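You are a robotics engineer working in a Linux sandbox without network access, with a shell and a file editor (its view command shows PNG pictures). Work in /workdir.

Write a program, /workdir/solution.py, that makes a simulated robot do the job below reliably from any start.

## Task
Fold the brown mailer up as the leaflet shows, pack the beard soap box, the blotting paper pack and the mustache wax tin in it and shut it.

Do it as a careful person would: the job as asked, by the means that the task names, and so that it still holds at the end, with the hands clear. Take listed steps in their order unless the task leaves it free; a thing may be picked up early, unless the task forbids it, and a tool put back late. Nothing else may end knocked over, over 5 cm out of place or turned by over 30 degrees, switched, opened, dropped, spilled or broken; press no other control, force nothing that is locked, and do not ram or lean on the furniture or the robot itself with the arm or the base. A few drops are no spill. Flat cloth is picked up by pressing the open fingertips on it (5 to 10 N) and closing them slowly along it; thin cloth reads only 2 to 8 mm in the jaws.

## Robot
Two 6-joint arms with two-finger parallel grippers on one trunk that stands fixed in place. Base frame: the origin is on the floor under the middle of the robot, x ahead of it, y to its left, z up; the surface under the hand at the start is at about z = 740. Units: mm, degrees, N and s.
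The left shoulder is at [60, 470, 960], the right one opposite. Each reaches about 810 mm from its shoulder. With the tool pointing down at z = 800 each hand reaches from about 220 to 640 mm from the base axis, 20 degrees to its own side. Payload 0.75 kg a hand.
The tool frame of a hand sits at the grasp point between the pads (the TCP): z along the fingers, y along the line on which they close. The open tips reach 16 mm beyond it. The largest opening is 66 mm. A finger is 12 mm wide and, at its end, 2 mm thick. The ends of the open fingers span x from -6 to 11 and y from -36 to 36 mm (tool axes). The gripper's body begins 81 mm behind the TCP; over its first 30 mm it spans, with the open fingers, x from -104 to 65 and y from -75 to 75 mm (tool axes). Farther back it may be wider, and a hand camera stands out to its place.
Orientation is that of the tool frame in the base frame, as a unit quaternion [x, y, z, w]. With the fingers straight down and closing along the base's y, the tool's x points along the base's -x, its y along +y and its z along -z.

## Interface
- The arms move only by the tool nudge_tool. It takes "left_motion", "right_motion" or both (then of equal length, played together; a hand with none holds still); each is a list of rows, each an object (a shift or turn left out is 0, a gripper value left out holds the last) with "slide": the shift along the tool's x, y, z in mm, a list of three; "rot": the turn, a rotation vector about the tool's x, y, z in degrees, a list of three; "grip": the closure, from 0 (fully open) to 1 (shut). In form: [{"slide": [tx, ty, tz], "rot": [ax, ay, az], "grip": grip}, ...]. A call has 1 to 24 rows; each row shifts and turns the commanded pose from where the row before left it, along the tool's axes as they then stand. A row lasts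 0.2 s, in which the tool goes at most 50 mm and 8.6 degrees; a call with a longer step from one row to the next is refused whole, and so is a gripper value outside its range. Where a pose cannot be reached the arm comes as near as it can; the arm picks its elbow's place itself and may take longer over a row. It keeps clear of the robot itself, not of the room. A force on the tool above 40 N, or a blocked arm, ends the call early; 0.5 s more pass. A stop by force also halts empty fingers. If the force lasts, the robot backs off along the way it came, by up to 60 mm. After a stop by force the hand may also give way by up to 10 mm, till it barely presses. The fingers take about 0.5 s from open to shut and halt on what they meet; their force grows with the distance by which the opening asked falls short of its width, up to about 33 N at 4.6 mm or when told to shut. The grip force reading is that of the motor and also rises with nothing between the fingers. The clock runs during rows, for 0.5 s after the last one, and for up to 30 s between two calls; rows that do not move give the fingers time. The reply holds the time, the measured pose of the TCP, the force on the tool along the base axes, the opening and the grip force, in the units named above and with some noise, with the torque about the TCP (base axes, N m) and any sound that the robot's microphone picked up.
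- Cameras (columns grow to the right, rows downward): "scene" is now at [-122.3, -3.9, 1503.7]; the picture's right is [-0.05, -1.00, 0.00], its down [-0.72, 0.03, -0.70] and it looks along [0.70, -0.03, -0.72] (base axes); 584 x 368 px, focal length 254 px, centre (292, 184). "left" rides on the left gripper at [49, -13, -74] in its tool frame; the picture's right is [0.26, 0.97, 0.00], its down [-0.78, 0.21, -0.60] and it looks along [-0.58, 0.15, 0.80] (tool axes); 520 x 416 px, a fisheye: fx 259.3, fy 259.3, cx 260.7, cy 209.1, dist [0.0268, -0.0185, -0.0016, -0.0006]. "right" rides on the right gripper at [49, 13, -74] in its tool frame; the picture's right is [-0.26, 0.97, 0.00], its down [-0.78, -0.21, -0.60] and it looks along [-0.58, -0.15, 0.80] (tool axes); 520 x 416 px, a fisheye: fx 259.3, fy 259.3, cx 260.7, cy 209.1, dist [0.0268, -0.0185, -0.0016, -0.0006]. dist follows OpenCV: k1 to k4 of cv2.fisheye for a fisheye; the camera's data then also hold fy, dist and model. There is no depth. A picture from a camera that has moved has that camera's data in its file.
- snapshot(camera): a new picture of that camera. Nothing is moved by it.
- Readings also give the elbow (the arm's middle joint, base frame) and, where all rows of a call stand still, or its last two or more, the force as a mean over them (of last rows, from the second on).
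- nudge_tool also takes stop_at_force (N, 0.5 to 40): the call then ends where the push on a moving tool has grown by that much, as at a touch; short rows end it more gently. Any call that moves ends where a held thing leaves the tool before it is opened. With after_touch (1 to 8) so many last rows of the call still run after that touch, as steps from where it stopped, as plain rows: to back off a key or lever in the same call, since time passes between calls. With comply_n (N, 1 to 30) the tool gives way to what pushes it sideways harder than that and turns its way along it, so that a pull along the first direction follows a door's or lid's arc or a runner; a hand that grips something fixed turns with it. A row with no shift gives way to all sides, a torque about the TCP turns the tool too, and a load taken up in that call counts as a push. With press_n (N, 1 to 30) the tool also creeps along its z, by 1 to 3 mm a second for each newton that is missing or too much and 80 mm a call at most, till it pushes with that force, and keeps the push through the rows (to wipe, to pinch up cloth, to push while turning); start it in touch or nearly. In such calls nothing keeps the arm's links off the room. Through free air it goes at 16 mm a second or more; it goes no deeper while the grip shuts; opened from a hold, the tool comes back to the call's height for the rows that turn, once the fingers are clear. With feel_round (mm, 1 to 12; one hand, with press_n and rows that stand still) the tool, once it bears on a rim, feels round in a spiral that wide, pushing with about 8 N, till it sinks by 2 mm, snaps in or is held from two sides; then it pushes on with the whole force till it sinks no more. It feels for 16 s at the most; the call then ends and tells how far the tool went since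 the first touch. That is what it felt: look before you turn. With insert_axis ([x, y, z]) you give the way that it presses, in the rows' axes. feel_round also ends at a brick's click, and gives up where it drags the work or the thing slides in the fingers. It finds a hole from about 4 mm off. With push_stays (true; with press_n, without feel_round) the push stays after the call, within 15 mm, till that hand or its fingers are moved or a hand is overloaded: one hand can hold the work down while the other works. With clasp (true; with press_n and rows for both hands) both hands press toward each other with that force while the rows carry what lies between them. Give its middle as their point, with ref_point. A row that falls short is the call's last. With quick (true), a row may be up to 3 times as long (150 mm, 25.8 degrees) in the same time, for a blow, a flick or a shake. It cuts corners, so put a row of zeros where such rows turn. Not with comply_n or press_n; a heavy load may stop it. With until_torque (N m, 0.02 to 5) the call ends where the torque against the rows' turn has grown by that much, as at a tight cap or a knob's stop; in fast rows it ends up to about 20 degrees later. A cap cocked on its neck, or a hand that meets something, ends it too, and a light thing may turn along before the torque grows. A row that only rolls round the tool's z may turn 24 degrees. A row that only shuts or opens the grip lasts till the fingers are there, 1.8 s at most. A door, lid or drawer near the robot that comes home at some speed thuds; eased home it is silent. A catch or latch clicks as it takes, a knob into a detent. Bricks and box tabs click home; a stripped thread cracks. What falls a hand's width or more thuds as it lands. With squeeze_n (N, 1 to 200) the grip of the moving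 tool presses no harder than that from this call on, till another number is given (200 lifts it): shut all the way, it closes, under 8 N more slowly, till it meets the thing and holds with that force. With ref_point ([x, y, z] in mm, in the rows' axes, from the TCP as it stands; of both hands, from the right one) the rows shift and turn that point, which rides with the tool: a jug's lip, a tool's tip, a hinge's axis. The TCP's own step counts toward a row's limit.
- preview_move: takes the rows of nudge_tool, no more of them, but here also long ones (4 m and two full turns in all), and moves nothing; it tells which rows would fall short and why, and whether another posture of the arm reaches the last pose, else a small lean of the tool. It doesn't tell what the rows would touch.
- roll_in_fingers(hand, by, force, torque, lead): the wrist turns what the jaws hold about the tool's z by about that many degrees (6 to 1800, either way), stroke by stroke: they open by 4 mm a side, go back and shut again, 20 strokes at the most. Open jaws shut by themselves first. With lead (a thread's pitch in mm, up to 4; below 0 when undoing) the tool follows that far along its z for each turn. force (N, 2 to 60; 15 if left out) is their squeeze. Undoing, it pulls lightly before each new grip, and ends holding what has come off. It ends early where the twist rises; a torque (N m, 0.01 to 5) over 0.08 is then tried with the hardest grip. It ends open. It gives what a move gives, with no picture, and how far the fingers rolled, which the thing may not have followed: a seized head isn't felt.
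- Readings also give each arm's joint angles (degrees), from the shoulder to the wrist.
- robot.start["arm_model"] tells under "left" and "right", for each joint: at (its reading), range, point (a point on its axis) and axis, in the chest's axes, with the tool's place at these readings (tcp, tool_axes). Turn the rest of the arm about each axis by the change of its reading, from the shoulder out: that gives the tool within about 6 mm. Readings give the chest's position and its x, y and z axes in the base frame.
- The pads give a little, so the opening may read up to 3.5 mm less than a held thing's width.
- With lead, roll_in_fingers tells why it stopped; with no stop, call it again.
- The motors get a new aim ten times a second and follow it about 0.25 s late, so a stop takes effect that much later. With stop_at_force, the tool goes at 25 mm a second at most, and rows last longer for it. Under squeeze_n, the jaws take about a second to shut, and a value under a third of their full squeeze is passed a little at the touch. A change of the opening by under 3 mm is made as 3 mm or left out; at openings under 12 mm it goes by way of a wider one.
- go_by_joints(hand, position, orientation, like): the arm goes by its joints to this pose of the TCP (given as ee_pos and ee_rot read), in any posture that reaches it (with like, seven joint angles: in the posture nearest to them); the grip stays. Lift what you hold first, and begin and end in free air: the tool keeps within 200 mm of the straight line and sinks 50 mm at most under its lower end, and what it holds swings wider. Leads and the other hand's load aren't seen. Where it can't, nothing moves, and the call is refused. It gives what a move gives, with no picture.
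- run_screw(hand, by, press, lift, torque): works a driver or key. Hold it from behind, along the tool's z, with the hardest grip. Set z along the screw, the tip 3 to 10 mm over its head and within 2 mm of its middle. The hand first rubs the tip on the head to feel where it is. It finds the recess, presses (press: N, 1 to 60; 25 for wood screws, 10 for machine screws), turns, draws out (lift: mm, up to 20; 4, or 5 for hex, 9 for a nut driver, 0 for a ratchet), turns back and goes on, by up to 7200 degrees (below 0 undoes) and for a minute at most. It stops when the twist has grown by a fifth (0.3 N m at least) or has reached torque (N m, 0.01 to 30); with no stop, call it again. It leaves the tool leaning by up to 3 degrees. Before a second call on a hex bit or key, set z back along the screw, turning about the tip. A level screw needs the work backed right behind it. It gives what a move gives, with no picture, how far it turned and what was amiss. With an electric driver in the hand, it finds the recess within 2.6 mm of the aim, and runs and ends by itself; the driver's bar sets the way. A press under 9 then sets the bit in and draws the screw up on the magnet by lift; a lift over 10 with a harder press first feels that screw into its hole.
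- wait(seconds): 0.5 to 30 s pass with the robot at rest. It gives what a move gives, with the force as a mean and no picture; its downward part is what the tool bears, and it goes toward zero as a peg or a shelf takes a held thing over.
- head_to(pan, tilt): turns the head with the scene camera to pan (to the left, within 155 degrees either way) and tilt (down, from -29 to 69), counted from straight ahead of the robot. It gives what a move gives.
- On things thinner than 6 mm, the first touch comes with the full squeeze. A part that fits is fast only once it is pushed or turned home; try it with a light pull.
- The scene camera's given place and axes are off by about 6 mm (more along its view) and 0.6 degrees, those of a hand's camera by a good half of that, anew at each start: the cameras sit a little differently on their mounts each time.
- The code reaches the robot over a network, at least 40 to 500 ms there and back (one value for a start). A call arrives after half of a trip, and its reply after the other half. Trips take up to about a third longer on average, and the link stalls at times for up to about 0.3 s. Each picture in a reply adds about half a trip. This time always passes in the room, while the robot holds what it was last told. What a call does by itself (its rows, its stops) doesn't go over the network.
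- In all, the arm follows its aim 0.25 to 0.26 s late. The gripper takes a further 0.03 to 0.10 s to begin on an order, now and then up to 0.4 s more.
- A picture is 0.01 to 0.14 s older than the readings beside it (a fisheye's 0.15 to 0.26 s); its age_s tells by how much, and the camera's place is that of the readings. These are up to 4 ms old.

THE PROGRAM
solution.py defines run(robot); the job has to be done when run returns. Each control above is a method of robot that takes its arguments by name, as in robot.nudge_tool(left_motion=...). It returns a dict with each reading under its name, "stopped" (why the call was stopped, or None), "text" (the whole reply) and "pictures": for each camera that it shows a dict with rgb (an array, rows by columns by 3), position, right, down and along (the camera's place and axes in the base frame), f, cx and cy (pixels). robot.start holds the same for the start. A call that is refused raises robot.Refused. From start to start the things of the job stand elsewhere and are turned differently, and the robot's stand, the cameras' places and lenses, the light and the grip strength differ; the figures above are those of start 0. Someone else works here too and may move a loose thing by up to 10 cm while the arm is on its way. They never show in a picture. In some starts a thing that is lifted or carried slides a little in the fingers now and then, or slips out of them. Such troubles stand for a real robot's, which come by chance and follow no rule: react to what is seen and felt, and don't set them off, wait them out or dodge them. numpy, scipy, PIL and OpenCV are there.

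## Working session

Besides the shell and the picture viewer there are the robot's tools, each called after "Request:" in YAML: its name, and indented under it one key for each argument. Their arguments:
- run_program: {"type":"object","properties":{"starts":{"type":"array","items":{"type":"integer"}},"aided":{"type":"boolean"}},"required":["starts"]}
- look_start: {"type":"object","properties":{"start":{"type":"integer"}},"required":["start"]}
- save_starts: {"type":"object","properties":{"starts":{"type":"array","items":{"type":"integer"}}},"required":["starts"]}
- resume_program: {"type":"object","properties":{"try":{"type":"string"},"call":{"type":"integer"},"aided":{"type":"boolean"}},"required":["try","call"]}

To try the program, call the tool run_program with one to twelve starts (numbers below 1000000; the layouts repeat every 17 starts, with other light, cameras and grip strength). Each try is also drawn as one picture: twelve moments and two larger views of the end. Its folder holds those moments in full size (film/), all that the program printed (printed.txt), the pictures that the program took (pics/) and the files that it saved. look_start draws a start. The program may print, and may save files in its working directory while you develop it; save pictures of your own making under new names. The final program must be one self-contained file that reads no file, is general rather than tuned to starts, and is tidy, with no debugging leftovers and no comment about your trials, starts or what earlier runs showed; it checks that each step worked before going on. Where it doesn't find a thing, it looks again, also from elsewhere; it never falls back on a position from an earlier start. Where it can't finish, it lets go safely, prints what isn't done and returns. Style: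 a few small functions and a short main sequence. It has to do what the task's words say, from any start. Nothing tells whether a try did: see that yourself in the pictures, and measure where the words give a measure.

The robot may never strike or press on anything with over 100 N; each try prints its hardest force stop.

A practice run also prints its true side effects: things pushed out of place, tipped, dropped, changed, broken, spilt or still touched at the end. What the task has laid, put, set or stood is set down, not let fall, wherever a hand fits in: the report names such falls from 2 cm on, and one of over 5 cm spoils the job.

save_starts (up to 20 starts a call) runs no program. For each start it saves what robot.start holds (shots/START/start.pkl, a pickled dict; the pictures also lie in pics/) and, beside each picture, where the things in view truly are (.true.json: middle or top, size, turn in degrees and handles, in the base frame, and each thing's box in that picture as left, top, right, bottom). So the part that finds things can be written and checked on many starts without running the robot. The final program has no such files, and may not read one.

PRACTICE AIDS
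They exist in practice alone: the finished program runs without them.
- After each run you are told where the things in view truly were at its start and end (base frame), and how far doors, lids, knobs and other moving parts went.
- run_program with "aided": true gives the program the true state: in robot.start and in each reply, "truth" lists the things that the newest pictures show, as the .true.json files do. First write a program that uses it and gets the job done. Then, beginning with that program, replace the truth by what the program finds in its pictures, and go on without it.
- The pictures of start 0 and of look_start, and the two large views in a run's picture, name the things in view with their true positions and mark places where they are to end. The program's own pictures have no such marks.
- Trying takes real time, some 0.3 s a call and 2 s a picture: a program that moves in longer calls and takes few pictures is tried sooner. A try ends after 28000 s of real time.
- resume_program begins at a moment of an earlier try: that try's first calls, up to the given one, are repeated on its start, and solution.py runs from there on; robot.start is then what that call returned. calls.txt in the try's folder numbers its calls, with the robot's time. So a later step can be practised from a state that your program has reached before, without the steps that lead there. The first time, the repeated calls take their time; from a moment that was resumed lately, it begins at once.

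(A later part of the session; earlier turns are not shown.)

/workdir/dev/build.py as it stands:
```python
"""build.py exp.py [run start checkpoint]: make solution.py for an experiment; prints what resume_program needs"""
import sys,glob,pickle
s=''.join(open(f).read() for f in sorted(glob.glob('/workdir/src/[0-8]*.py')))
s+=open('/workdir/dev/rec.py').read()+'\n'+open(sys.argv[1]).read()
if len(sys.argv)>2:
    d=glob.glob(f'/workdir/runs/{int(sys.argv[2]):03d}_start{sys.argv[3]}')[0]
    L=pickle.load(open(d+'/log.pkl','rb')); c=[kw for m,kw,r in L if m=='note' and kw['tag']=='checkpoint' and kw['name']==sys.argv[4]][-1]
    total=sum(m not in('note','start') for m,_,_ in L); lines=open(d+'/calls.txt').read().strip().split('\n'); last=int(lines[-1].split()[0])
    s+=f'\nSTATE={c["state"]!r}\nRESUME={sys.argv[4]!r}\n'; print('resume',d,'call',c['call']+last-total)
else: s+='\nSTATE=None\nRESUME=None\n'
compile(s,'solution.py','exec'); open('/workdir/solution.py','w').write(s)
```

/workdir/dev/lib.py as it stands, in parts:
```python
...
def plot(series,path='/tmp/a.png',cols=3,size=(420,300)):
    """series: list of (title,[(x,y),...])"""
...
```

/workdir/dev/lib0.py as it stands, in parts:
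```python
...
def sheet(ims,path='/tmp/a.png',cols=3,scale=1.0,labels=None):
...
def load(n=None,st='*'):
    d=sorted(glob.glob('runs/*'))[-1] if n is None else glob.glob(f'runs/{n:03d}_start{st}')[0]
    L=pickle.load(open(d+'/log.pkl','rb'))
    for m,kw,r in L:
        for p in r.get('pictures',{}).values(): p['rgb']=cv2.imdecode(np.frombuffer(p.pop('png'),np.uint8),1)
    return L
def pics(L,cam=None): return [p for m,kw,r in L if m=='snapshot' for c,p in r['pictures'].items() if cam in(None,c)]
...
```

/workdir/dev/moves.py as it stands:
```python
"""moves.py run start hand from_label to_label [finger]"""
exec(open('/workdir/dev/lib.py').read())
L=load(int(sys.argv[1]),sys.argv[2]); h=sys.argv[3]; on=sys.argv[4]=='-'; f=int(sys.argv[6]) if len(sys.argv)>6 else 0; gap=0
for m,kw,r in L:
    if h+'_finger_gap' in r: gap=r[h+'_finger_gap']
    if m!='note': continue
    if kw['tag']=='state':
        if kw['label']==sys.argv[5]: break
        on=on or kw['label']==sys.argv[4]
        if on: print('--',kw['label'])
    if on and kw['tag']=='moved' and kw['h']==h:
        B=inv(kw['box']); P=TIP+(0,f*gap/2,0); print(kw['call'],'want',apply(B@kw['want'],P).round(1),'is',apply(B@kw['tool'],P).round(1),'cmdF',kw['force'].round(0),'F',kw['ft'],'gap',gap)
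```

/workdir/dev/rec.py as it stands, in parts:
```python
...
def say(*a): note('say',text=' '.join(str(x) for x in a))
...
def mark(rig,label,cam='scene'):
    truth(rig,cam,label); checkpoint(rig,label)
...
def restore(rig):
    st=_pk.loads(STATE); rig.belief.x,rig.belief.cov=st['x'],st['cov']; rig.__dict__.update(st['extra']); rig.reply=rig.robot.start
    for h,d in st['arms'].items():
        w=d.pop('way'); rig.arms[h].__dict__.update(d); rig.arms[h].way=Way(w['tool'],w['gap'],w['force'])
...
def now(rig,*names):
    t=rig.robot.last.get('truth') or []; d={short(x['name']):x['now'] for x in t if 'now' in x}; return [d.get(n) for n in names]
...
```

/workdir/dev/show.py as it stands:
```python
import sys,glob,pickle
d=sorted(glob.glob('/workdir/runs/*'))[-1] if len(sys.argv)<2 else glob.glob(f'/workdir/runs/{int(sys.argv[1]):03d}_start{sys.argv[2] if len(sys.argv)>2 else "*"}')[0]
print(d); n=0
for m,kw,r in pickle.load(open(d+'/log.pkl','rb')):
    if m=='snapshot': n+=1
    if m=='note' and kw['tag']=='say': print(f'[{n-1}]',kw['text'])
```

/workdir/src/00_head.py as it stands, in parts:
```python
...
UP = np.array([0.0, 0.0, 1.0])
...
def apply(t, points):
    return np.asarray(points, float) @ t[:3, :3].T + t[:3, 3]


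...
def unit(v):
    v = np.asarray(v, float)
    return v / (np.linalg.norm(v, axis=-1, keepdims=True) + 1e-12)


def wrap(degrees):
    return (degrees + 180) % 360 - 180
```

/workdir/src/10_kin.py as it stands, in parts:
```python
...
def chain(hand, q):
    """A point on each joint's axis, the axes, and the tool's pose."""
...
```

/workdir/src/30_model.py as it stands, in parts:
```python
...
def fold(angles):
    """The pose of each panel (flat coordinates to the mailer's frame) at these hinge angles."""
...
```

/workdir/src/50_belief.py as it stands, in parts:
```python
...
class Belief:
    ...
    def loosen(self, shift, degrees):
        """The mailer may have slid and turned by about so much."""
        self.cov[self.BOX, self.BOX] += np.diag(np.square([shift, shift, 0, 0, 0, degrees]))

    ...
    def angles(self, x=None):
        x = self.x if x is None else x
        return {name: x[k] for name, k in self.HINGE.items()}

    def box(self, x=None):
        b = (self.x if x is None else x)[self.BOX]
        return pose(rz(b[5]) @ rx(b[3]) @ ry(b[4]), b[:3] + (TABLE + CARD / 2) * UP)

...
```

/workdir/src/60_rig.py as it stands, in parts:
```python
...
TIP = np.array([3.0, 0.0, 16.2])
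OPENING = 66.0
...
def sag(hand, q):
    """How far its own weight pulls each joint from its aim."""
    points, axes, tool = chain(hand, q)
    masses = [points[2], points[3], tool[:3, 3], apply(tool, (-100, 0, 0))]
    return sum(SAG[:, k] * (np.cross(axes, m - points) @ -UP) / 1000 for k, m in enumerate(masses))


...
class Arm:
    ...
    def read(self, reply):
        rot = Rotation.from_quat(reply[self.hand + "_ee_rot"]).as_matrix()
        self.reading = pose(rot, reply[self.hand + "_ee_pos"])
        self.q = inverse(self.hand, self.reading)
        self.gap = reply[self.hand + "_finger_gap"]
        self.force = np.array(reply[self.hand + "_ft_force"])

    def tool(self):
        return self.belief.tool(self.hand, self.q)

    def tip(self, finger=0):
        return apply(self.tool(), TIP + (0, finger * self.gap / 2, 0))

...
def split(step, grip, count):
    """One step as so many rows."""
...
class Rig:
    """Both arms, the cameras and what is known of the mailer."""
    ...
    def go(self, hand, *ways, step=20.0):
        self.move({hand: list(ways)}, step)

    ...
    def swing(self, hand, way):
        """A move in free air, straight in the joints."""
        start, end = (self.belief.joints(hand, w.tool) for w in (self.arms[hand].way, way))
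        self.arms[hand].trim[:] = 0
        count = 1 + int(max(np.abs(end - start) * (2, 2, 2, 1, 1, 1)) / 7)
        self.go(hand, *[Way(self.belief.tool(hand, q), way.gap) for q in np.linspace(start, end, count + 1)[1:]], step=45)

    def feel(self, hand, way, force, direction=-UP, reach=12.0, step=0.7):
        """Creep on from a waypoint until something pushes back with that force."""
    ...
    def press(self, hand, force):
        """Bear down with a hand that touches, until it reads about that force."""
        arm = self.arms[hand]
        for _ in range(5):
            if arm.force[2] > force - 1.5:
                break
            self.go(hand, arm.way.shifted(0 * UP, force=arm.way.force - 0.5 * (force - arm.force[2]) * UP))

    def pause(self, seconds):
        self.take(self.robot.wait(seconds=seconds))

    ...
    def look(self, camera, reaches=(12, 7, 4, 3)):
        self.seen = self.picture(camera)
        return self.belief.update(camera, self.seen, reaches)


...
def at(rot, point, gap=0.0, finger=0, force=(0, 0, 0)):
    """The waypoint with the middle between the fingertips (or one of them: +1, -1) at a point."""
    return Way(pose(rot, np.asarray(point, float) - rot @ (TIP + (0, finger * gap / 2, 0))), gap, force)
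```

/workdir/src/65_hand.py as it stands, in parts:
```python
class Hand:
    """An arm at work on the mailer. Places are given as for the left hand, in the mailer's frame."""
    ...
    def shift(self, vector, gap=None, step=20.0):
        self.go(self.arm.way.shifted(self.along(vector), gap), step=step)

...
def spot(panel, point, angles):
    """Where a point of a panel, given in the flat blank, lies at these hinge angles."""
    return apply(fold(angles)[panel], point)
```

```bash
cd /workdir; python3 dev/moves.py 19 15 left - pried 1;  python3 dev/moves.py 17 15 left - end 1; python3 - <<'E'
exec(open('/workdir/dev/lib.py').read())
for n in (18,19):
  for m,kw,r in load(n,15):
    T=r.get('truth')
    if T and m in('wait','nudge_tool') and 90<r['time']<110: print(m[0],r['time'],[t['now'] for t in T if t['name'].endswith('back wall')],end=' ')
  print()
E
```

```text
9 want [225.1  99.4  60. ] is [224.7  99.6  59.7] cmdF [0. 0. 0.] F [-4.1, 2.0, 0.0] gap 66.0
10 want [225.1  99.4  25. ] is [224.7  99.7  24.6] cmdF [0. 0. 0.] F [-0.1, 0.7, 1.4] gap 66.0
12 want [225.1  99.4   9. ] is [224.9  98.8   9.1] cmdF [0. 0. 0.] F [-4.1, 1.5, 1.1] gap 66.0
13 want [225.1  99.4   5. ] is [225.9  98.2   6.1] cmdF [0. 0. 0.] F [-1.4, 1.1, 1.1] gap 66.0
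14 want [225.1  99.4   4.3] is [225.9  98.2   5.6] cmdF [0. 0. 0.] F [-2.1, 1.5, 1.0] gap 66.0
15 want [225.1  99.4   3.6] is [226.1  98.1   5.3] cmdF [0. 0. 0.] F [-2.1, 1.1, 0.1] gap 66.0
16 want [225.1  99.4   2.9] is [226.4  97.9   4.9] cmdF [0. 0. 0.] F [-1.3, 0.9, 1.4] gap 66.0
17 want [225.1  99.4   2.2] is [226.4  97.9   4.6] cmdF [0. 0. 0.] F [-1.3, 0.4, 1.3] gap 66.0
18 want [225.1  99.4   1.5] is [226.1  98.2   3.5] cmdF [0. 0. 0.] F [-1.3, 0.6, 2.1] gap 66.0
19 want [225.1  99.4   0.8] is [226.5  98.    3.1] cmdF [0. 0. 0.] F [-1.3, 1.6, 0.6] gap 66.0
20 want [225.1  99.4   0.1] is [226.7  98.    3. ] cmdF [0. 0. 0.] F [-1.9, 1.2, 1.0] gap 66.0
21 want [225.   99.4  -0.6] is [226.5  98.1   2.2] cmdF [0. 0. 0.] F [-2.3, 1.7, 2.1] gap 65.8
22 want [224.9  99.3  -1.2] is [226.4  98.    2.2] cmdF [0. 0. 0.] F [-2.2, 1.3, 3.2] gap 65.5
23 want [218.5  97.    2.8] is [216.9  98.2   2.3] cmdF [-7. -2. -0.] F [10.3, 0.8, -1.6] gap 66.0
25 want [160.1  97.  126.1] is [142.1  88.  115.7] cmdF [-4. -2. -5.] F [3.7, -1.8, -0.9] gap 66.0
-- pry left wing
28 want [170.9 103.8 141.5] is [170.9 104.3 141. ] cmdF [0. 0. 0.] F [0.7, -0.1, -1.0] gap 66.0
1 want [225.1  99.4  60. ] is [224.   98.6  60.8] cmdF [0. 0. 0.] F [-3.3, 1.6, 0.8] gap 66.0
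2 want [225.1  99.4  20. ] is [222.8  99.2  20.1] cmdF [0. 0. 0.] F [0.7, 0.1, 1.2] gap 66.0
4 want [225.1  99.4   8. ] is [223.5  99.3   8.1] cmdF [0. 0. 0.] F [0.9, -0.5, 1.2] gap 66.0
5 want [225.1  99.4   4. ] is [223.3  99.2   4.7] cmdF [0. 0. 0.] F [-0.9, -0.6, 1.5] gap 66.0
6 want [225.1  99.4   3.3] is [223.1  99.3   3.7] cmdF [0. 0. 0.] F [0.8, 0.2, 1.8] gap 66.0
7 want [225.1  99.4   2.6] is [224.4  98.6   3.8] cmdF [0. 0. 0.] F [-3.5, 2.7, 0.5] gap 66.0
8 want [225.1  99.4   1.9] is [224.5  98.8   3.2] cmdF [0. 0. 0.] F [-4.4, 1.9, 0.7] gap 66.0
9 want [225.1  99.4   1.2] is [224.9  98.7   2.7] cmdF [0. 0. 0.] F [-2.2, 2.6, 1.3] gap 66.0
10 want [225.1  99.4   0.5] is [224.9  98.7   2.3] cmdF [0. 0. 0.] F [-2.4, 1.4, 1.6] gap 66.0
11 want [225.   99.4  -0.2] is [224.6  98.8   1.7] cmdF [0. 0. 0.] F [-3.7, 2.3, 2.0] gap 65.8
12 want [225.   99.4  -0.9] is [224.7  98.8   1.7] cmdF [0. 0. 0.] F [-3.5, 3.2, 3.1] gap 65.8
13 want [224.8  99.3  -1.5] is [224.7  98.6   1.8] cmdF [0. 0. 0.] F [-5.1, 3.9, 4.6] gap 65.3
14 want [218.5  97.    2.4] is [215.2  98.9   2.4] cmdF [-6. -3. -0.] F [9.0, 0.6, -1.9] gap 66.0
15 want [218.   97.   14.9] is [211.   98.9  11.2] cmdF [-6. -3. -1.] F [9.3, 2.6, -1.7] gap 66.0
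16 want [216.5  97.   27.3] is [209.3  97.9  22.9] cmdF [-6. -3. -1.] F [8.0, 1.2, -2.6] gap 66.0
17 want [214.   97.   39.5] is [206.9  98.2  35.5] cmdF [-6. -3. -2.] F [9.0, 1.4, -2.0] gap 66.0
18 want [210.5  97.   51.5] is [203.   99.1  45.3] cmdF [-6. -3. -2.] F [8.0, 1.3, -1.6] gap 66.0
19 want [206.   97.   63.2] is [198.9  99.1  56.5] cmdF [-6. -3. -3.] F [8.7, -0.1, -1.4] gap 66.0
20 want [200.7  97.   74.4] is [194.2  99.   67.6] cmdF [-6. -3. -3.] F [8.2, 0.4, -1.4] gap 66.0
21 want [194.4  97.   85.2] is [188.1  98.7  79.5] cmdF [-5. -3. -4.] F [8.8, 0.1, -1.4] gap 66.0
22 want [183.5  97.  100.2] is [178.1  98.8  95. ] cmdF [-5. -3. -5.] F [7.7, -0.2, 0.0] gap 66.0
23 want [170.9  97.  113.8] is [166.6  98.9 108.8] cmdF [-4. -3. -5.] F [8.0, -0.2, -0.1] gap 66.0
24 want [185.3 105.5 132.3] is [185.4 105.7 133.8] cmdF [0. 0. 0.] F [1.2, -2.3, -1.2] gap 66.0
25 want [185.3 105.5 172.3] is [184.8 105.9 173.1] cmdF [0. 0. 0.] F [0.3, 0.2, -1.7] gap 66.0
n 90.7 [-0.0] n 91.9 [-0.0] n 92.9 [-0.0] n 93.9 [-0.0] n 94.8 [-0.0] n 97.1 [0.0] n 101.1 [0.3] n 105.1 [0.3] w 109.8 [0.3] 
n 91.1 [-0.0] n 92.1 [-0.0] n 93.1 [-0.0] n 94.0 [-0.0] n 95.0 [-0.0] n 96.0 [-0.0] n 97.0 [-0.0] n 97.9 [-0.0] n 98.9 [-0.0] n 99.8 [-0.0] n 102.2 [0.0] n 106.2 [0.1] 
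```

```bash
cd /workdir; cat > dev/e11.py <<'E'
def attempt(rig,hand,panel,edge,inward,stance,finger,angles,push,step=5,rise=.6,calls=((.1,.25,.55),),pat=True):
    edge,inward=np.array([*edge,0.]),unit([*inward,0])
    way=lambda p,f=(0,0,0): hand.way(p,stance,OPENING,finger,f)
    outside=edge-8*inward
    hand.swing(way(outside+40*UP)); hand.go(way(outside+20*UP)); rig.belief.loosen(3,1); s=rig.look(hand.name)
    hand.go(way(outside+8*UP)); rig.feel(hand.name,way(outside+4*UP),2.0); level=(hand.tip(finger)[2]+rise)*UP; a0=now(rig,*angles)
    hand.go(way(edge+level),way(edge+level,push*inward),step=2); t0=hand.tip(finger); f0=hand.arm.force; out=[]
    for ts in calls:
        ws=[]
        for t in ts:
            part={k:v*t for k,v in angles.items()}; radial=fold(part)[panel][:3,:3]@inward; ws.append(way(spot(panel,edge,part)+level,push*radial))
        hand.go(*ws,step=step); a=now(rig,*angles); out.append(a)
    say('TRY',stance,push,step,'share',round(s,2),'a0',a0,'level',level[2].round(1),'tip',t0,'F',f0,out)
    hand.shift(-25*radial,step=10); hand.shift(15*UP)
    if pat and (now(rig,*angles)[0] or 0)>.25:
        p=edge+12*inward; hand.go(way(p+60*UP),way(p+4*UP,-3*UP)); rig.pause(3); hand.go(way(p+40*UP))
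def main(robot):
    rig=Rig(robot); restore(rig); left,right=Hand(rig,'left'),Hand(rig,'right'); A={'back':32,'lid':20}
    for stance,push,step in (((140,25,50),6,5),((150,45,60),6,5),((150,55,60),4,5),((110,27,70),7,1.5),((110,27,70),7,5),((140,25,50),4,5),((150,45,60),3,5)):
        attempt(rig,left,'left wing',(218,99),(-.94,-.34),stance,1,A,push,step,calls=((.1,.25),(.55,)))
    mark(rig,'end')
E
python3 dev/build.py dev/e11.py 19 15 pried
```

```text
resume /workdir/runs/019_start15 call 79
```

Request:
resume_program:
  try: "019_start15"
  call: 79
  aided: true

```text
start 15: the program ran to its end; ended at 287 s after 121 calls; force stops 0; side effects: worder box is still touched; picture: runs/020_start15/film.png
truly, at the start (base frame, mm): brown mailer middle [318.0, -7.0, 741.0], turned -86.0 degrees; beard soap box middle [407.0, 363.0, 750.0], turned -117.0 degrees; brown mailer inside top [322.0, -7.0, 743.0], turned -86.0 degrees; blotting paper pack middle [553.0, 312.0, 749.0], turned 105.0 degrees; mustache wax tin middle [384.0, -289.0, 749.0], turned -163.0 degrees; brown mailer left inner wall middle [305.0, 186.0, 741.0], turned to 0.0 degrees (shut 90.0, open 0.0); brown mailer left wall top middle [307.0, 152.0, 741.0], turned to 0.0 degrees (shut 90.0, open 0.0); brown mailer right front ear middle [239.0, -128.0, 741.0], turned to -0.0 degrees (shut 90.0, open 0.0); brown mailer right outer wall middle [326.0, -132.0, 741.0], turned to -0.0 degrees (shut 90.0, open 0.0); brown mailer left back ear middle [397.0, 113.0, 741.0], turned to 0.0 degrees (shut 90.0, open 0.0); brown mailer front wall middle [230.0, -13.0, 741.0], turned to 0.0 degrees (shut 90.0, open 0.0); brown mailer left outer wall middle [309.0, 117.0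, 741.0], turned to -0.0 degrees (shut 90.0, open 0.0); brown mailer right wall top middle [328.0, -167.0, 741.0], turned to 0.0 degrees (shut 90.0, open 0.0); brown mailer right inner wall middle [331.0, -201.0, 741.0], turned to 0.0 degrees (shut 90.0, open 0.0); brown mailer right back ear middle [412.0, -116.0, 741.0], turned to 0.0 degrees (shut 90.0, open 0.0); brown mailer left lid wing middle [485.0, 109.0, 741.0], turned to 0.0 degrees (shut 90.0, open 0.0)
truly, at the end (base frame, mm): brown mailer middle [289.0, 2.0, 741.0], turned -87.0 degrees; beard soap box middle [407.0, 363.0, 750.0], turned -117.0 degrees; brown mailer inside top [293.0, 2.0, 743.0], turned -87.0 degrees; blotting paper pack middle [553.0, 312.0, 749.0], turned 105.0 degrees; mustache wax tin middle [384.0, -289.0, 749.0], turned -163.0 degrees; brown mailer front wall middle [201.0, -3.0, 742.0], turned to 0.2 degrees (shut 90.0, open 0.0); brown mailer back wall middle [377.0, 7.0, 742.0], turned to 0.1 degrees (shut 90.0, open 0.0); brown mailer right outer wall middle [296.0, -123.0, 742.0], turned to 0.3 degrees (shut 90.0, open 0.0); brown mailer right front ear middle [209.0, -118.0, 742.0], turned to 0.0 degrees (shut 90.0, open 0.0); brown mailer left front ear middle [196.0, 112.0, 742.0], turned to 0.0 degrees (shut 90.0, open 0.0); brown mailer left outer wall middle [282.0, 127.0, 741.0], turned to 0.0 degrees (shut 90.0, open 0.0); brown mailer left lid wing middle [457.0, 117.0, 742.0], turned to -0.0 degrees (shut 90.0, open 0.0); brown mailer right wall top middle [298.0, -158.0, 742.0], turned to 0.1 degrees (shut 90.0, open 0.0); brown mailer right back ear middle [382.0, -108.0, 742.0], turned to 0.0 degrees (shut 90.0, open 0.0); brown mailer tuck flap middle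 [545.0, 16.0, 742.0], turned to 0.3 degrees (shut 90.0, open 0.0); brown mailer lid middle [463.0, 12.0, 742.0], turned to -0.2 degrees (shut 90.0, open 0.0)
truly, parts that move: brown mailer left inner wall turns from 90 (shut) to 0 (open) degrees: 0 at the start, 0 to 0 on the way, -0 at the end; brown mailer left wall top turns from 90 (shut) to 0 (open) degrees: 0 at the start, 0 to 0.3 on the way, 0.3 at the end; brown mailer right front ear turns from 90 (shut) to 0 (open) degrees: -0 at the start, -0 to -0 on the way, 0 at the end; brown mailer right outer wall turns from 90 (shut) to 0 (open) degrees: -0 at the start, -0 to 0.5 on the way, 0.3 at the end; brown mailer left back ear turns from 90 (shut) to 0 (open) degrees: 0 at the start, 0 to 0 on the way, 0 at the end; brown mailer front wall turns from 90 (shut) to 0 (open) degrees: 0 at the start, 0 to 0.2 on the way, 0.2 at the end; brown mailer left outer wall turns from 90 (shut) to 0 (open) degrees: -0 at the start, -0 to -0 on the way, 0 at the end; brown mailer right wall top turns from 90 (shut) to 0 (open) degrees: 0 at the start, 0 to 0.2 on the way, 0.1 at the end
```

```bash
cd /workdir; python3 dev/show.py
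```

```text
/workdir/runs/020_start15
[0] TRY (140, 25, 50) 6 5 share 0.88 a0 [0.1, -0.1] level 0.8 tip [218.9 101.9   0.2] F [10.8  0.8 -2.2] [[6.3, 5.3], [0.3, -0.5]]
[1] TRY (150, 45, 60) 6 5 share 0.9 a0 [0.1, -0.1] level 1.4 tip [219.4 102.1   0.9] F [ 9.2  1.4 -2.8] [[0.0, -0.0], [0.0, -0.0]]
[2] TRY (150, 55, 60) 4 5 share 0.94 a0 [0.0, -0.0] level 1.6 tip [219.6 101.3   1.3] F [ 8.1  0.1 -1.7] [[-0.0, 0.0], [-0.0, 0.0]]
[3] TRY (110, 27, 70) 7 1.5 share 0.85 a0 [-0.0, 0.0] level 2.7 tip [215.7 100.7   2. ] F [10.4  1.2 -2.3] [[5.9, 4.9], [0.1, -0.2]]
[4] TRY (110, 27, 70) 7 5 share 0.85 a0 [0.1, -0.2] level 2.6 tip [216.   99.4   1.9] F [10.9  1.3 -0.7] [[6.2, 5.8], [0.1, -0.2]]
[5] TRY (140, 25, 50) 4 5 share 0.9 a0 [0.1, -0.2] level 0.4 tip [218.9 101.8  -0. ] F [10.1  0.4 -1.5] [[6.6, 5.5], [0.2, -0.3]]
[6] TRY (150, 45, 60) 3 5 share 0.92 a0 [0.2, -0.3] level 1.4 tip [219.8 102.7   0.7] F [ 6.1  1.1 -1.4] [[0.1, -0.2], [0.1, -0.2]]
[7] T end  | box 289 2 741 3 0 bel [287.9   3.2   3.5] F [ 0 -1 -2] [-2 -1 12]
```

```bash
cd /workdir; python3 - <<'E'
exec(open('/workdir/dev/lib.py').read())
P=pics(load(15,15),'left')[2:]+pics(load(16,15),'left')[:2]
sheet([cv2.resize(np.clip(p['rgb'][160:205,322:367]*1.25,0,255).astype(np.uint8),None,fx=6,fy=6,interpolation=cv2.INTER_CUBIC) for p in P],cols=5,labels='down poke .02 .04 .07 .1 .2 .3 .4'.split())
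L=load(19,15)
for m,kw,r in L:
    if m=='note' and kw['tag']=='moved' and 0<np.linalg.norm(kw['force'][:2]) and kw['force'][2]<-2 and kw['call']>40: print(kw['call'],kw['h'],apply(kw['want'],TIP).round(1),apply(kw['tool'],TIP).round(1),kw['ft'],kw['force'])
E
cat dev/e3.py dev/e4.py
```

```text
68 left [368.  125.  743.5] [370.9 125.1 744.1] [-5.4, 0.8, 9.2] [ 4.    0.1  -5.25]
68 right [ 368.  -125.   744.9] [ 369.7 -126.4  743.7] [-5.6, -1.3, 11.3] [ 4.    0.1  -7.95]
def main(robot):
    rig=Rig(robot); restore(rig); B=rig.belief.box()
    Rb=B[:3,:3]; P=lambda u,v,z: apply(B,(u,v,z-CARD/2))
    hold=Rb@attitude(180,30,-90)
    rig.go('right',at(hold,P(0,-20,60)),at(hold,P(0,-20,10)))
    rig.go('right',at(hold,P(0,-20,3),force=(0,0,-5)),step=4); where(rig,'right')
    sc=Rb@attitude(180,59,90); fg=1; h='left'
    rig.go(h,at(sc,P(0,245,60),66,fg),at(sc,P(0,245,10),66,fg)); rig.settle(h); where(rig,h,fg)
    z=6; v=240
    while True:
        rig.go(h,at(sc,P(0,v,z),66,fg)); where(rig,h,fg)
        if rig.reply[h+'_ft_force'][2]>5 or z<-2: break
        z-=0.6; v-=0.5
    z+=0.5
    checkpoint(rig,'down')
    for v in (232,229,226,223,220,216,210,204,198):
        rig.go(h,at(sc,P(0,v,z),66,fg),step=2); where(rig,h,fg)
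        if v in(220,210,198): truth(rig,'left')
    checkpoint(rig,'under')
    for v,z in ((195,10),(190,30),(180,50)):
        rig.go(h,at(sc,P(0,v,z),66,fg),step=4); where(rig,h,fg); truth(rig,'left')
def main(robot):
    rig=Rig(robot); restore(rig); B=rig.belief.box()
    Rb=B[:3,:3]; P=lambda u,v,z: apply(B,(u,v,z))
    sc=Rb@attitude(180,59,90); fg=1; h='left'
    W=lambda v,z,lean=59,f=(0,0,0): at(Rb@attitude(180,lean,90),P(0,v,z),66,fg,Rb@np.array(f,float))
    rig.go(h,W(230,2.2),W(225,2.0),step=2); where(rig,h,fg)
    rig.go(h,W(225,2.0,f=(0,-3,0)),step=2); where(rig,h,fg)
    def arc(a,f=2): 
        d=np.array([np.cos(np.radians(a)),np.sin(np.radians(a))]); return W(160+65*d[0],1.5+65*d[1],f=(0,-f*d[0],-f*d[1]))
    for a in (10,20,30,45,60):
        rig.go(h,arc(a),step=3); where(rig,h,fg); truth(rig,'scene',a)
    checkpoint(rig,'a60')
    rig.go(h,W(230,80),step=5); truth(rig,'scene','released'); robot.wait(seconds=10); truth(rig,'scene','10 s'); truth(rig,'left')
    checkpoint(rig,'rel')
```

View /tmp/a.png

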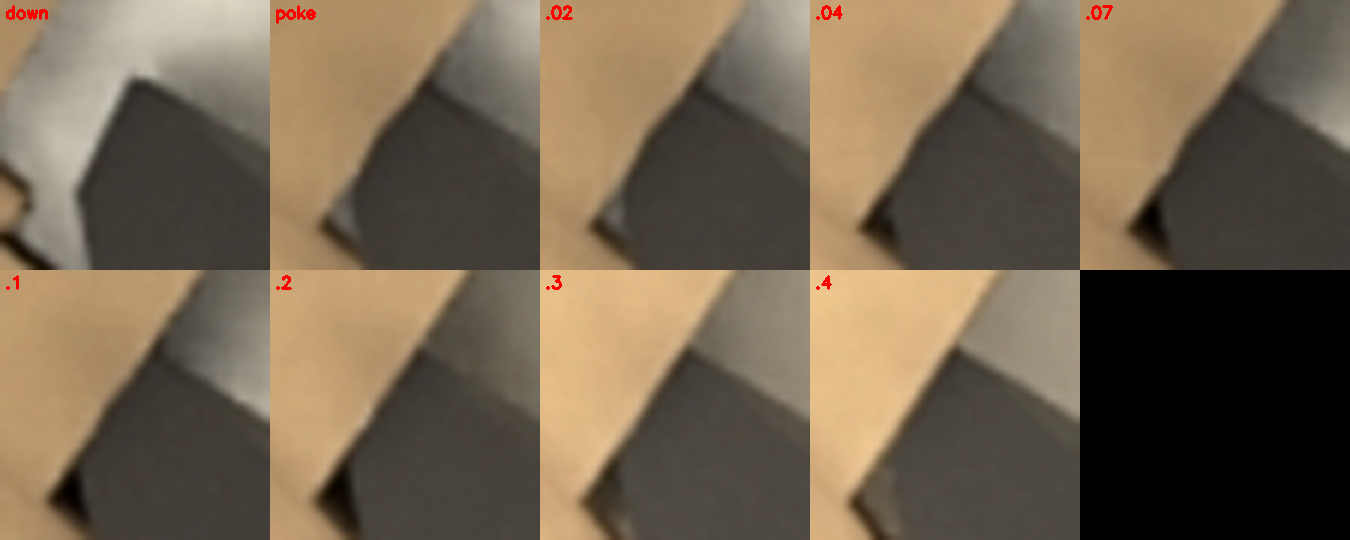

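```bash
cd /workdir; python3 - <<'E'
s=open('dev/e11.py').read()
a=s.index('def main')
s=s[:a]+'''def main(robot):
    rig=Rig(robot); restore(rig); left,right=Hand(rig,'left'),Hand(rig,'right'); A={'back':32,'lid':20}
    rig.press('right',24); say(right.arm.force,right.arm.way.force)
    for stance,push,step in (((140,25,50),1.5,5),((140,25,50),3,5),((140,25,50),7,5),((140,25,50),12,5)):
        attempt(rig,left,'left wing',(218,99),(-.94,-.34),stance,1,A,push,step,calls=[(t,) for t in (.08,.16,.24,.3,.36,.42,.48,.56)])
    mark(rig,'end')
'''
s=s.replace("out.append(a)","out.append((a[0],*np.round(hand.arm.force[[0,2]]).astype(int).tolist()))")
open('dev/e11.py','w').write(s)
E
python3 dev/build.py dev/e11.py 19 15 pried
```

```text
resume /workdir/runs/019_start15 call 79
```

Request:
resume_program:
  try: "019_start15"
  call: 79
  aided: true

```text
start 15: the program ran to its end; ended at 182 s after 55 calls; force stops 1, the hardest at 40 N; side effects: worder box is still touched; picture: runs/021_start15/film.png
truly, at the start (base frame, mm): brown mailer middle [318.0, -7.0, 741.0], turned -86.0 degrees; beard soap box middle [407.0, 363.0, 750.0], turned -117.0 degrees; brown mailer inside top [322.0, -7.0, 743.0], turned -86.0 degrees; blotting paper pack middle [553.0, 312.0, 749.0], turned 105.0 degrees; mustache wax tin middle [384.0, -289.0, 749.0], turned -163.0 degrees; brown mailer left inner wall middle [305.0, 186.0, 741.0], turned to 0.0 degrees (shut 90.0, open 0.0); brown mailer left wall top middle [307.0, 152.0, 741.0], turned to 0.0 degrees (shut 90.0, open 0.0); brown mailer right front ear middle [239.0, -128.0, 741.0], turned to -0.0 degrees (shut 90.0, open 0.0); brown mailer right outer wall middle [326.0, -132.0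, 741.0], turned to -0.0 degrees (shut 90.0, open 0.0); brown mailer left back ear middle [397.0, 113.0, 741.0], turned to 0.0 degrees (shut 90.0, open 0.0); brown mailer front wall middle [230.0, -13.0, 741.0], turned to 0.0 degrees (shut 90.0, open 0.0); brown mailer left outer wall middle [309.0, 117.0, 741.0], turned to -0.0 degrees (shut 90.0, open 0.0); brown mailer right wall top middle [328.0, -167.0, 741.0], turned to 0.0 degrees (shut 90.0, open 0.0); brown mailer right inner wall middle [331.0, -201.0, 741.0], turned to 0.0 degrees (shut 90.0, open 0.0); brown mailer right back ear middle [412.0, -116.0, 741.0], turned to 0.0 degrees (shut 90.0, open 0.0); brown mailer left lid wing middle [485.0, 109.0, 741.0], turned to 0.0 degrees (shut 90.0, open 0.0)
truly, at the end (base frame, mm): brown mailer middle [293.0, 0.0, 742.0], turned -89.0 degrees; beard soap box middle [407.0, 363.0, 750.0], turned -117.0 degrees; brown mailer inside top [297.0, 0.0, 743.0], turned -89.0 degrees; blotting paper pack middle [553.0, 312.0, 749.0], turned 105.0 degrees; mustache wax tin middle [384.0, -289.0, 749.0], turned -163.0 degrees; brown mailer front wall middle [205.0, -2.0, 742.0], turned to 0.2 degrees (shut 90.0, open 0.0); brown mailer left lid wing middle [465.0, 110.0, 742.0], turned to 0.6 degrees (shut 90.0, open 0.0); brown mailer lid middle [468.0, 4.0, 742.0], turned to -0.4 degrees (shut 90.0, open 0.0); brown mailer back wall middle [381.0, 2.0, 742.0], turned to 0.3 degrees (shut 90.0, open 0.0); brown mailer right outer wall middle [296.0, -125.0, 742.0], turned to 0.1 degrees (shut 90.0, open 0.0); brown mailer right front ear middle [209.0, -117.0, 742.0], turned to 0.0 degrees (shut 90.0, open 0.0); brown mailer tuck flap middle [550.0, 6.0, 742.0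], turned to 0.4 degrees (shut 90.0, open 0.0); brown mailer left front ear middle [204.0, 113.0, 742.0], turned to 0.0 degrees (shut 90.0, open 0.0); brown mailer left outer wall middle [290.0, 125.0, 742.0], turned to 0.0 degrees (shut 90.0, open 0.0); brown mailer left back ear middle [377.0, 117.0, 742.0], turned to 0.0 degrees (shut 90.0, open 0.0); brown mailer right wall top middle [297.0, -160.0, 742.0], turned to 0.1 degrees (shut 90.0, open 0.0)
truly, parts that move: brown mailer left inner wall turns from 90 (shut) to 0 (open) degrees: 0 at the start, 0 to 0 on the way, 0 at the end; brown mailer left wall top turns from 90 (shut) to 0 (open) degrees: 0 at the start, 0 to 0.3 on the way, 0.3 at the end; brown mailer right front ear turns from 90 (shut) to 0 (open) degrees: -0 at the start, -0 to -0 on the way, 0 at the end; brown mailer right outer wall turns from 90 (shut) to 0 (open) degrees: -0 at the start, -0 to 0.2 on the way, 0.1 at the end; brown mailer left back ear turns from 90 (shut) to 0 (open) degrees: 0 at the start, 0 to 0 on the way, 0 at the end; brown mailer front wall turns from 90 (shut) to 0 (open) degrees: 0 at the start, 0 to 0.2 on the way, 0.2 at the end; brown mailer left outer wall turns from 90 (shut) to 0 (open) degrees: -0 at the start, -0 to -0 on the way, 0 at the end; brown mailer right wall top turns from 90 (shut) to 0 (open) degrees: 0 at the start, 0 to 0.2 on the way, 0.1 at the end
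Traceback (most recent call last):
  File "solution.py", line 932, in run
    try: main(r)
         ~~~~^^^
  File "solution.py", line 969, in main
    attempt(rig,left,'left wing',(218,99),(-.94,-.34),stance,1,A,push,step,calls=[(t,) for t in (.08,.16,.24,.3,.36,.42,.48,.56)])
    ~~~~~~~^^^^^^^^^^^^^^^^^^^^^^^^^^^^^^^^^^^^^^^^^^^^^^^^^^^^^^^^^^^^^^^^^^^^^^^^^^^^^^^^^^^^^^^^^^^^^^^^^^^^^^^^^^^^^^^^^^^^^^^
  File "solution.py", line 960, in attempt
    hand.go(*ws,step=step); a=now(rig,*angles); out.append((a[0],*np.round(hand.arm.force[[0,2]]).astype(int).tolist()))
    ~~~~~~~^^^^^^^^^^^^^^^
  File "solution.py", line 731, in go
    self.rig.go(self.name, *ways, step=step)
    ~~~~~~~~~~~^^^^^^^^^^^^^^^^^^^^^^^^^^^^^
  File "solution.py", line 642, in go
    self.move({hand: list(ways)}, step)
    ~~~~~~~~~^^^^^^^^^^^^^^^^^^^^^^^^^^
  File "solution.py", line 901, in _move
    try: _mv(s,paths,*a,**k)
         ~~~^^^^^^^^^^^^^^^^
  File "solution.py", line 633, in move
    raise Unfinished(f"a move was stopped: {self.reply['stopped']}")
<run_path>.Unfinished: a move was stopped: stopped in row 2 (right hand): the force on the tool passed its limit at 40 N (the readings are from after the stop); the commanded pose is now the measured one
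```

```bash
cd /workdir; python3 dev/show.py
```

```text
/workdir/runs/021_start15
[-1] [-1.  -3.  23.8] [  0.    0.  -20.1]
[0] TRY (140, 25, 50) 1.5 5 share 0.88 a0 [0.1, -0.1] level 0.9 tip [219.6 101.3   0.3] F [ 7.6 -3.2 -0.3] [(2.2, 7, -1), (0.1, 5, -2), (0.1, 5, -2), (0.1, 6, -2), (0.1, 5, -2), (0.1, 4, -2), (0.1, 5, -2), (0.1, 5, -1)]
[1] ERR , in go
    self.move({hand: list(ways)}, step)
    ~~~~~~~~~^^^^^^^^^^^^^^^^^^^^^^^^^^
  File "solution.py", line 901, in _move
    try: _mv(s,paths,*a,**k)
         ~~~^^^^^^^^^^^^^^^^
  File "solution.py", line 633, in move
    raise Unfinished(f"a move was stopped: {self.reply['stopped']}")
<run_path>.Unfinished: a move was stopped: stopped in row 2 (right hand): the force on the tool passed its limit at 40 N (the readings are from after the stop); the commanded pose is now the measured one
```

```bash
cd /workdir; python3 - <<'E'
exec(open('/workdir/dev/lib.py').read())
L=load(21,15)
for m,kw,r in L[-75:]:
    if m in('nudge_tool','wait'): print(r['time'],r['right_ft_force'],r['right_ee_pos'],r['left_ft_force'],r['left_ee_pos'],[t['now'] for t in r['truth'] if t['name'].endswith('back wall')])
print(r['text'] if r else L[-3][2]['text'])
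E
```

```text
142.5 [-0.5, -0.6, 25.7] [260.8, -5.5, 756.5] [7.6, -3.2, -0.3] [501.9, 86.0, 772.8] [0.1]
143.7 [-1.0, -1.3, 24.9] [260.7, -5.5, 756.5] [6.7, -1.7, -1.3] [500.7, 87.3, 781.5] [2.2]
144.8 [-0.2, 1.3, 23.9] [260.7, -5.5, 756.5] [5.2, -4.0, -2.4] [493.3, 81.4, 790.2] [0.1]
146.0 [-1.0, -0.3, 23.5] [260.7, -5.5, 756.5] [5.3, -3.6, -1.8] [489.2, 79.1, 798.2] [0.1]
147.2 [-0.9, -1.1, 23.7] [260.7, -5.5, 756.5] [6.1, -3.9, -1.7] [488.5, 79.3, 807.1] [0.1]
148.3 [-1.6, -1.1, 24.5] [260.7, -5.5, 756.5] [4.6, -4.3, -2.0] [487.1, 79.6, 813.7] [0.1]
149.7 [-1.2, -0.5, 24.5] [260.7, -5.5, 756.5] [3.6, -2.9, -1.6] [484.3, 80.3, 820.8] [0.1]
150.9 [-0.8, 0.1, 23.6] [260.7, -5.5, 756.5] [4.8, -2.5, -1.8] [482.2, 79.7, 828.5] [0.1]
152.1 [-0.4, -0.6, 24.3] [260.7, -5.5, 756.5] [4.6, -3.3, -1.0] [477.9, 80.3, 837.3] [0.1]
153.5 [-1.2, -0.2, 25.0] [260.7, -5.5, 756.5] [-4.7, 3.4, -0.4] [504.2, 92.3, 853.9] [0.1]
154.4 [-0.6, 0.4, 23.8] [260.7, -5.5, 756.5] [2.3, -1.8, -1.6] [504.3, 92.3, 865.6] [0.1]
155.8 [-0.4, 0.0, 23.8] [260.7, -5.5, 756.5] [-1.2, 1.1, 0.7] [505.6, 88.4, 811.3] [0.1]
157.0 [-1.0, -0.1, 23.9] [260.7, -5.5, 756.5] [1.5, -0.5, 1.2] [506.7, 87.6, 793.2] [0.1]
158.6 [0.4, 0.5, 25.1] [260.8, -5.5, 756.5] [0.4, 0.0, 0.6] [506.9, 87.5, 781.7] [0.1]
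159.8 [-1.5, 0.1, 23.7] [260.8, -5.5, 756.5] [-2.1, 0.5, 0.7] [505.5, 88.2, 775.6] [0.1]
160.8 [0.1, -0.6, 24.5] [260.8, -5.5, 756.5] [-1.9, 1.8, 1.1] [505.7, 88.2, 774.3] [0.1]
161.8 [-0.7, -0.4, 25.0] [260.8, -5.5, 756.5] [-2.6, 1.2, 0.9] [505.6, 88.1, 774.0] [0.1]
162.8 [-0.4, -0.7, 24.9] [260.8, -5.5, 756.5] [-1.1, 1.0, 1.9] [506.2, 87.7, 773.7] [0.1]
163.7 [-0.4, 0.1, 24.9] [260.8, -5.5, 756.5] [-5.7, 3.5, 0.7] [509.2, 85.7, 775.5] [0.1]
164.7 [-0.9, -1.2, 23.7] [260.8, -5.5, 756.5] [-2.9, 1.5, 1.5] [509.5, 85.1, 776.1] [0.1]
165.7 [-1.2, -0.3, 23.2] [260.8, -5.5, 756.5] [-2.3, 0.3, 1.0] [509.4, 85.1, 775.9] [0.1]
166.6 [-1.0, -0.2, 25.0] [260.8, -5.5, 756.5] [-1.5, 0.9, 0.5] [509.3, 85.0, 775.8] [0.1]
167.6 [-0.2, 0.3, 23.9] [260.8, -5.5, 756.5] [-2.3, 1.5, 0.2] [509.2, 85.0, 775.6] [0.1]
168.6 [-0.2, -0.2, 24.5] [260.8, -5.5, 756.5] [-1.6, 0.4, 0.5] [509.0, 84.8, 775.1] [0.1]
169.5 [-0.7, -0.4, 24.2] [260.8, -5.5, 756.5] [1.1, 0.0, 0.4] [509.4, 84.8, 774.0] [0.1]
170.5 [-0.4, 0.0, 24.1] [260.8, -5.5, 756.5] [-0.1, 1.0, 0.3] [509.4, 84.8, 773.7] [0.1]
171.4 [-1.4, 0.4, 23.8] [260.8, -5.5, 756.5] [-0.5, 0.4, 0.9] [509.2, 84.8, 773.5] [0.1]
172.4 [-1.2, 0.3, 24.3] [260.8, -5.5, 756.5] [-6.4, 5.7, 4.4] [509.1, 84.9, 772.8] [0.1]
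174.4 [-1.3, -1.1, 26.6] [260.7, -5.5, 756.5] [9.4, -2.4, -1.7] [501.2, 87.1, 773.7] [0.4]
175.5 [-1.5, -2.5, 26.0] [260.6, -5.5, 756.5] [9.2, -1.1, -1.4] [500.4, 87.2, 781.6] [2.3]
176.7 [-2.3, -1.4, 25.8] [260.4, -5.4, 756.5] [6.2, -1.3, -2.1] [499.0, 87.9, 790.7] [4.3]
177.9 [-1.2, -1.2, 26.5] [260.4, -5.5, 756.5] [9.5, -2.4, -1.9] [498.0, 87.8, 800.1] [6.7]
179.1 [-1.5, -0.3, 24.6] [260.4, -5.5, 756.5] [9.9, -1.8, -1.9] [496.4, 87.8, 807.7] [8.5]
180.2 [-1.4, -0.4, 25.3] [260.4, -5.5, 756.5] [9.5, -2.9, -1.0] [494.3, 87.6, 814.4] [10.1]
181.5 [0.3, 0.5, 0.4] [260.5, -5.2, 757.1] [-1.7, 2.3, 0.9] [491.0, 87.9, 817.8] [0.3]
time: 181.5
left_ee_pos: [491.0, 87.9, 817.8]
left_ee_rot: [0.296, 0.926, -0.222, -0.078]
left_ft_force: [-1.7, 2.3, 0.9]
left_torque: [-0.06, 0.1, -0.01]
left_finger_gap: 66.0
left_grip_force: 0.1
left_joint angles: [32.4, 57.8, 0.0, 46.5, 27.7, 79.5, -9.1]
left_elbow: [300.9, 316.9, 1069.1]
right_ee_pos: [260.5, -5.2, 757.1]
right_ee_rot: [0.651, 0.698, 0.211, -0.21]
right_ft_force: [0.3, 0.5, 0.4]
right_torque: [0.01, 0.0, -0.02]
right_finger_gap: 0.0
right_grip_force: 0.0
right_joint angles: [59.8, 37.2, 0.0, 106.5, 72.2, 18.5, 79.3]
right_elbow: [174.9, -272.0, 1162.9]
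left joints allow a turn about the tool's z of: [160.0, -180.0]
chest position: [-0.1, -0.2, 960.1]
chest axes: [[1.0, 0.0, 0.0], [0.0, 1.0, 0.0], [0.0, 0.0, 1.0]]
head pan, tilt: [0.0, 55.1]
stops so far: 1, the hardest at 40 N
stopped in row 2 (right hand): the force on the tool passed its limit at 40 N (the readings are from after the stop); the commanded pose is now the measured one
```

```bash
cd /workdir; cat > /tmp/k.py <<'E'
exec(open('/workdir/dev/lib.py').read())
D=[]
for n in range(14,22):
    for m,kw,r in load(n,15):
        if m=='nudge_tool': last=r
        if m=='note' and kw['tag']=='moved' and not last['stopped']:
            h=kw['h']; q=kw['q']; pts,ax,T=chain(h,q); F=-np.array(last[h+'_ft_force']); M=-np.array(last[h+'_torque'])
            tau=np.cross(ax,T[:3,3]-pts)@F/1000+ax@M
            D.append((h=='left',*(wrap(kw['qc']-q)+sag(h,q)),*tau))
D=np.array(D); print(len(D))
S=[]
for j in range(6):
    cs=[]
    for s in (1,0):
        d=D[D[:,0]==s]; o=np.argsort(d[:,1+j]); cs.append((d[o,1+j],d[o,7+j]))
    S.append((f'j{j} slope {np.polyfit(D[:,1+j],D[:,7+j],1)[0]*57.3:.0f}',cs))
import types
_p=cv2.polylines; cv2.polylines=lambda *a,**k:None
plot(S)
E
python3 /tmp/k.py
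```

```text
442
```

View /tmp/a.png

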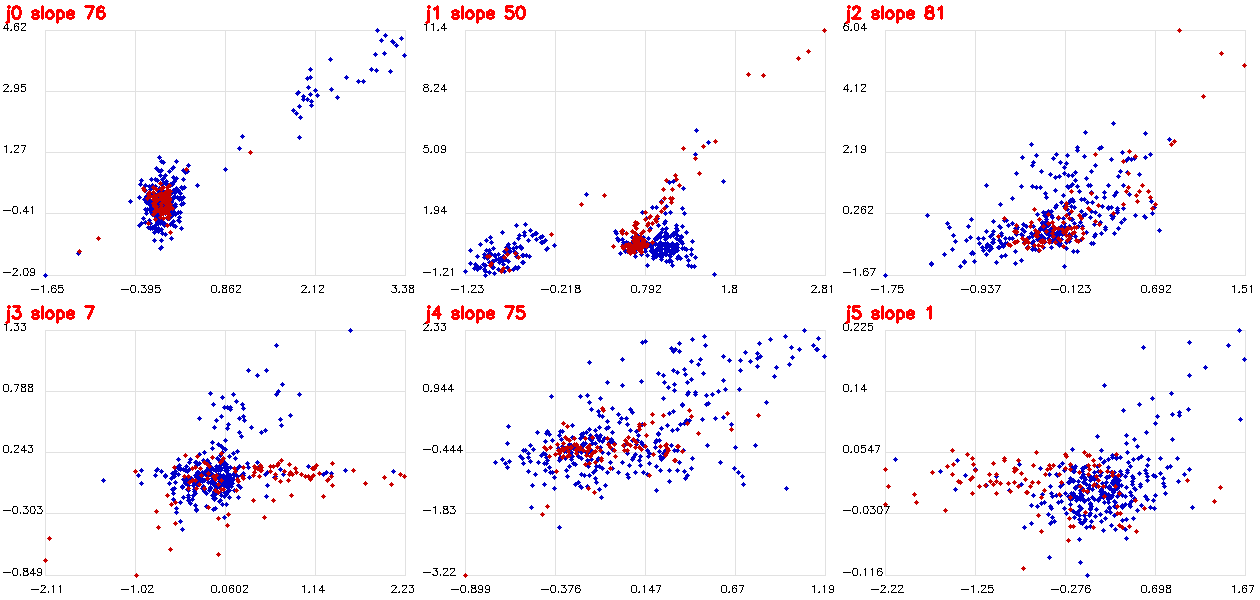

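```bash
cd /workdir; cat > dev/e11.py <<'E'
def attempt(rig,hand,panel,edge,inward,stance,finger,angles,push,step=5,rise=.6,ts=(.16,.3,.38,.46,.54,.62),follow=0,holder=None):
    edge,inward=np.array([*edge,0.]),unit([*inward,0])
    def way(p,f=(0,0,0),R=np.eye(3)):
        w=hand.way(p,stance,OPENING,finger,f); B=rig.belief.box()[:3,:3]
        return at(B@R@B.T@w.tool[:3,:3],apply(rig.belief.box(),p),OPENING,finger,w.force)
    outside=edge-7*inward
    hand.swing(way(outside+40*UP)); hand.go(way(outside+20*UP)); rig.belief.loosen(3,1); s=rig.look(hand.name)
    hand.go(way(outside+8*UP)); rig.feel(hand.name,way(outside+4*UP),2.0); level=(hand.tip(finger)[2]+rise)*UP; a0=now(rig,*angles)
    hand.go(way(edge+level),way(edge+level,push*inward),step=2); t0=hand.tip(finger); out=[]
    for t in ts:
        part={k:v*t for k,v in angles.items()}; radial=fold(part)[panel][:3,:3]@inward
        R=fold({k:v*follow for k,v in part.items()})[panel][:3,:3]
        hand.go(way(spot(panel,edge,part)+level,push*radial,R),step=step); a=now(rig,*angles); out.append((a[0],round(float(hand.tip(finger)[1]),1)))
        if a[0]<1.5: break
    say('TRY',stance,push,follow,'a0',a0,'level',level[2].round(1),'tip',t0,out)
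    hand.shift(-25*radial,step=10); hand.shift(15*UP); r=now(rig,*angles)[0]
    if r>.25:
        p=edge+12*inward; hand.go(way(p+70*UP),way(p+4*UP,-3*UP)); rig.pause(4); hand.go(way(p+40*UP)); say('residual',r,now(rig,*angles))
def main(robot):
    rig=Rig(robot); restore(rig); left,right=Hand(rig,'left'),Hand(rig,'right'); A={'back':32,'lid':20}
    rig.press('right',16)
    for stance,push,follow in (((110,4.5,20),6,0),((110,4.5,20),6,1),((110,4.5,20),3,1),((110,27,70),11,0),((110,12,20),6,1)):
        attempt(rig,left,'left wing',(218,99),(-.94,-.34),stance,1,A,push,follow=follow)
    mark(rig,'end')
E
python3 dev/build.py dev/e11.py 19 15 pried
```

```text
resume /workdir/runs/019_start15 call 79
```

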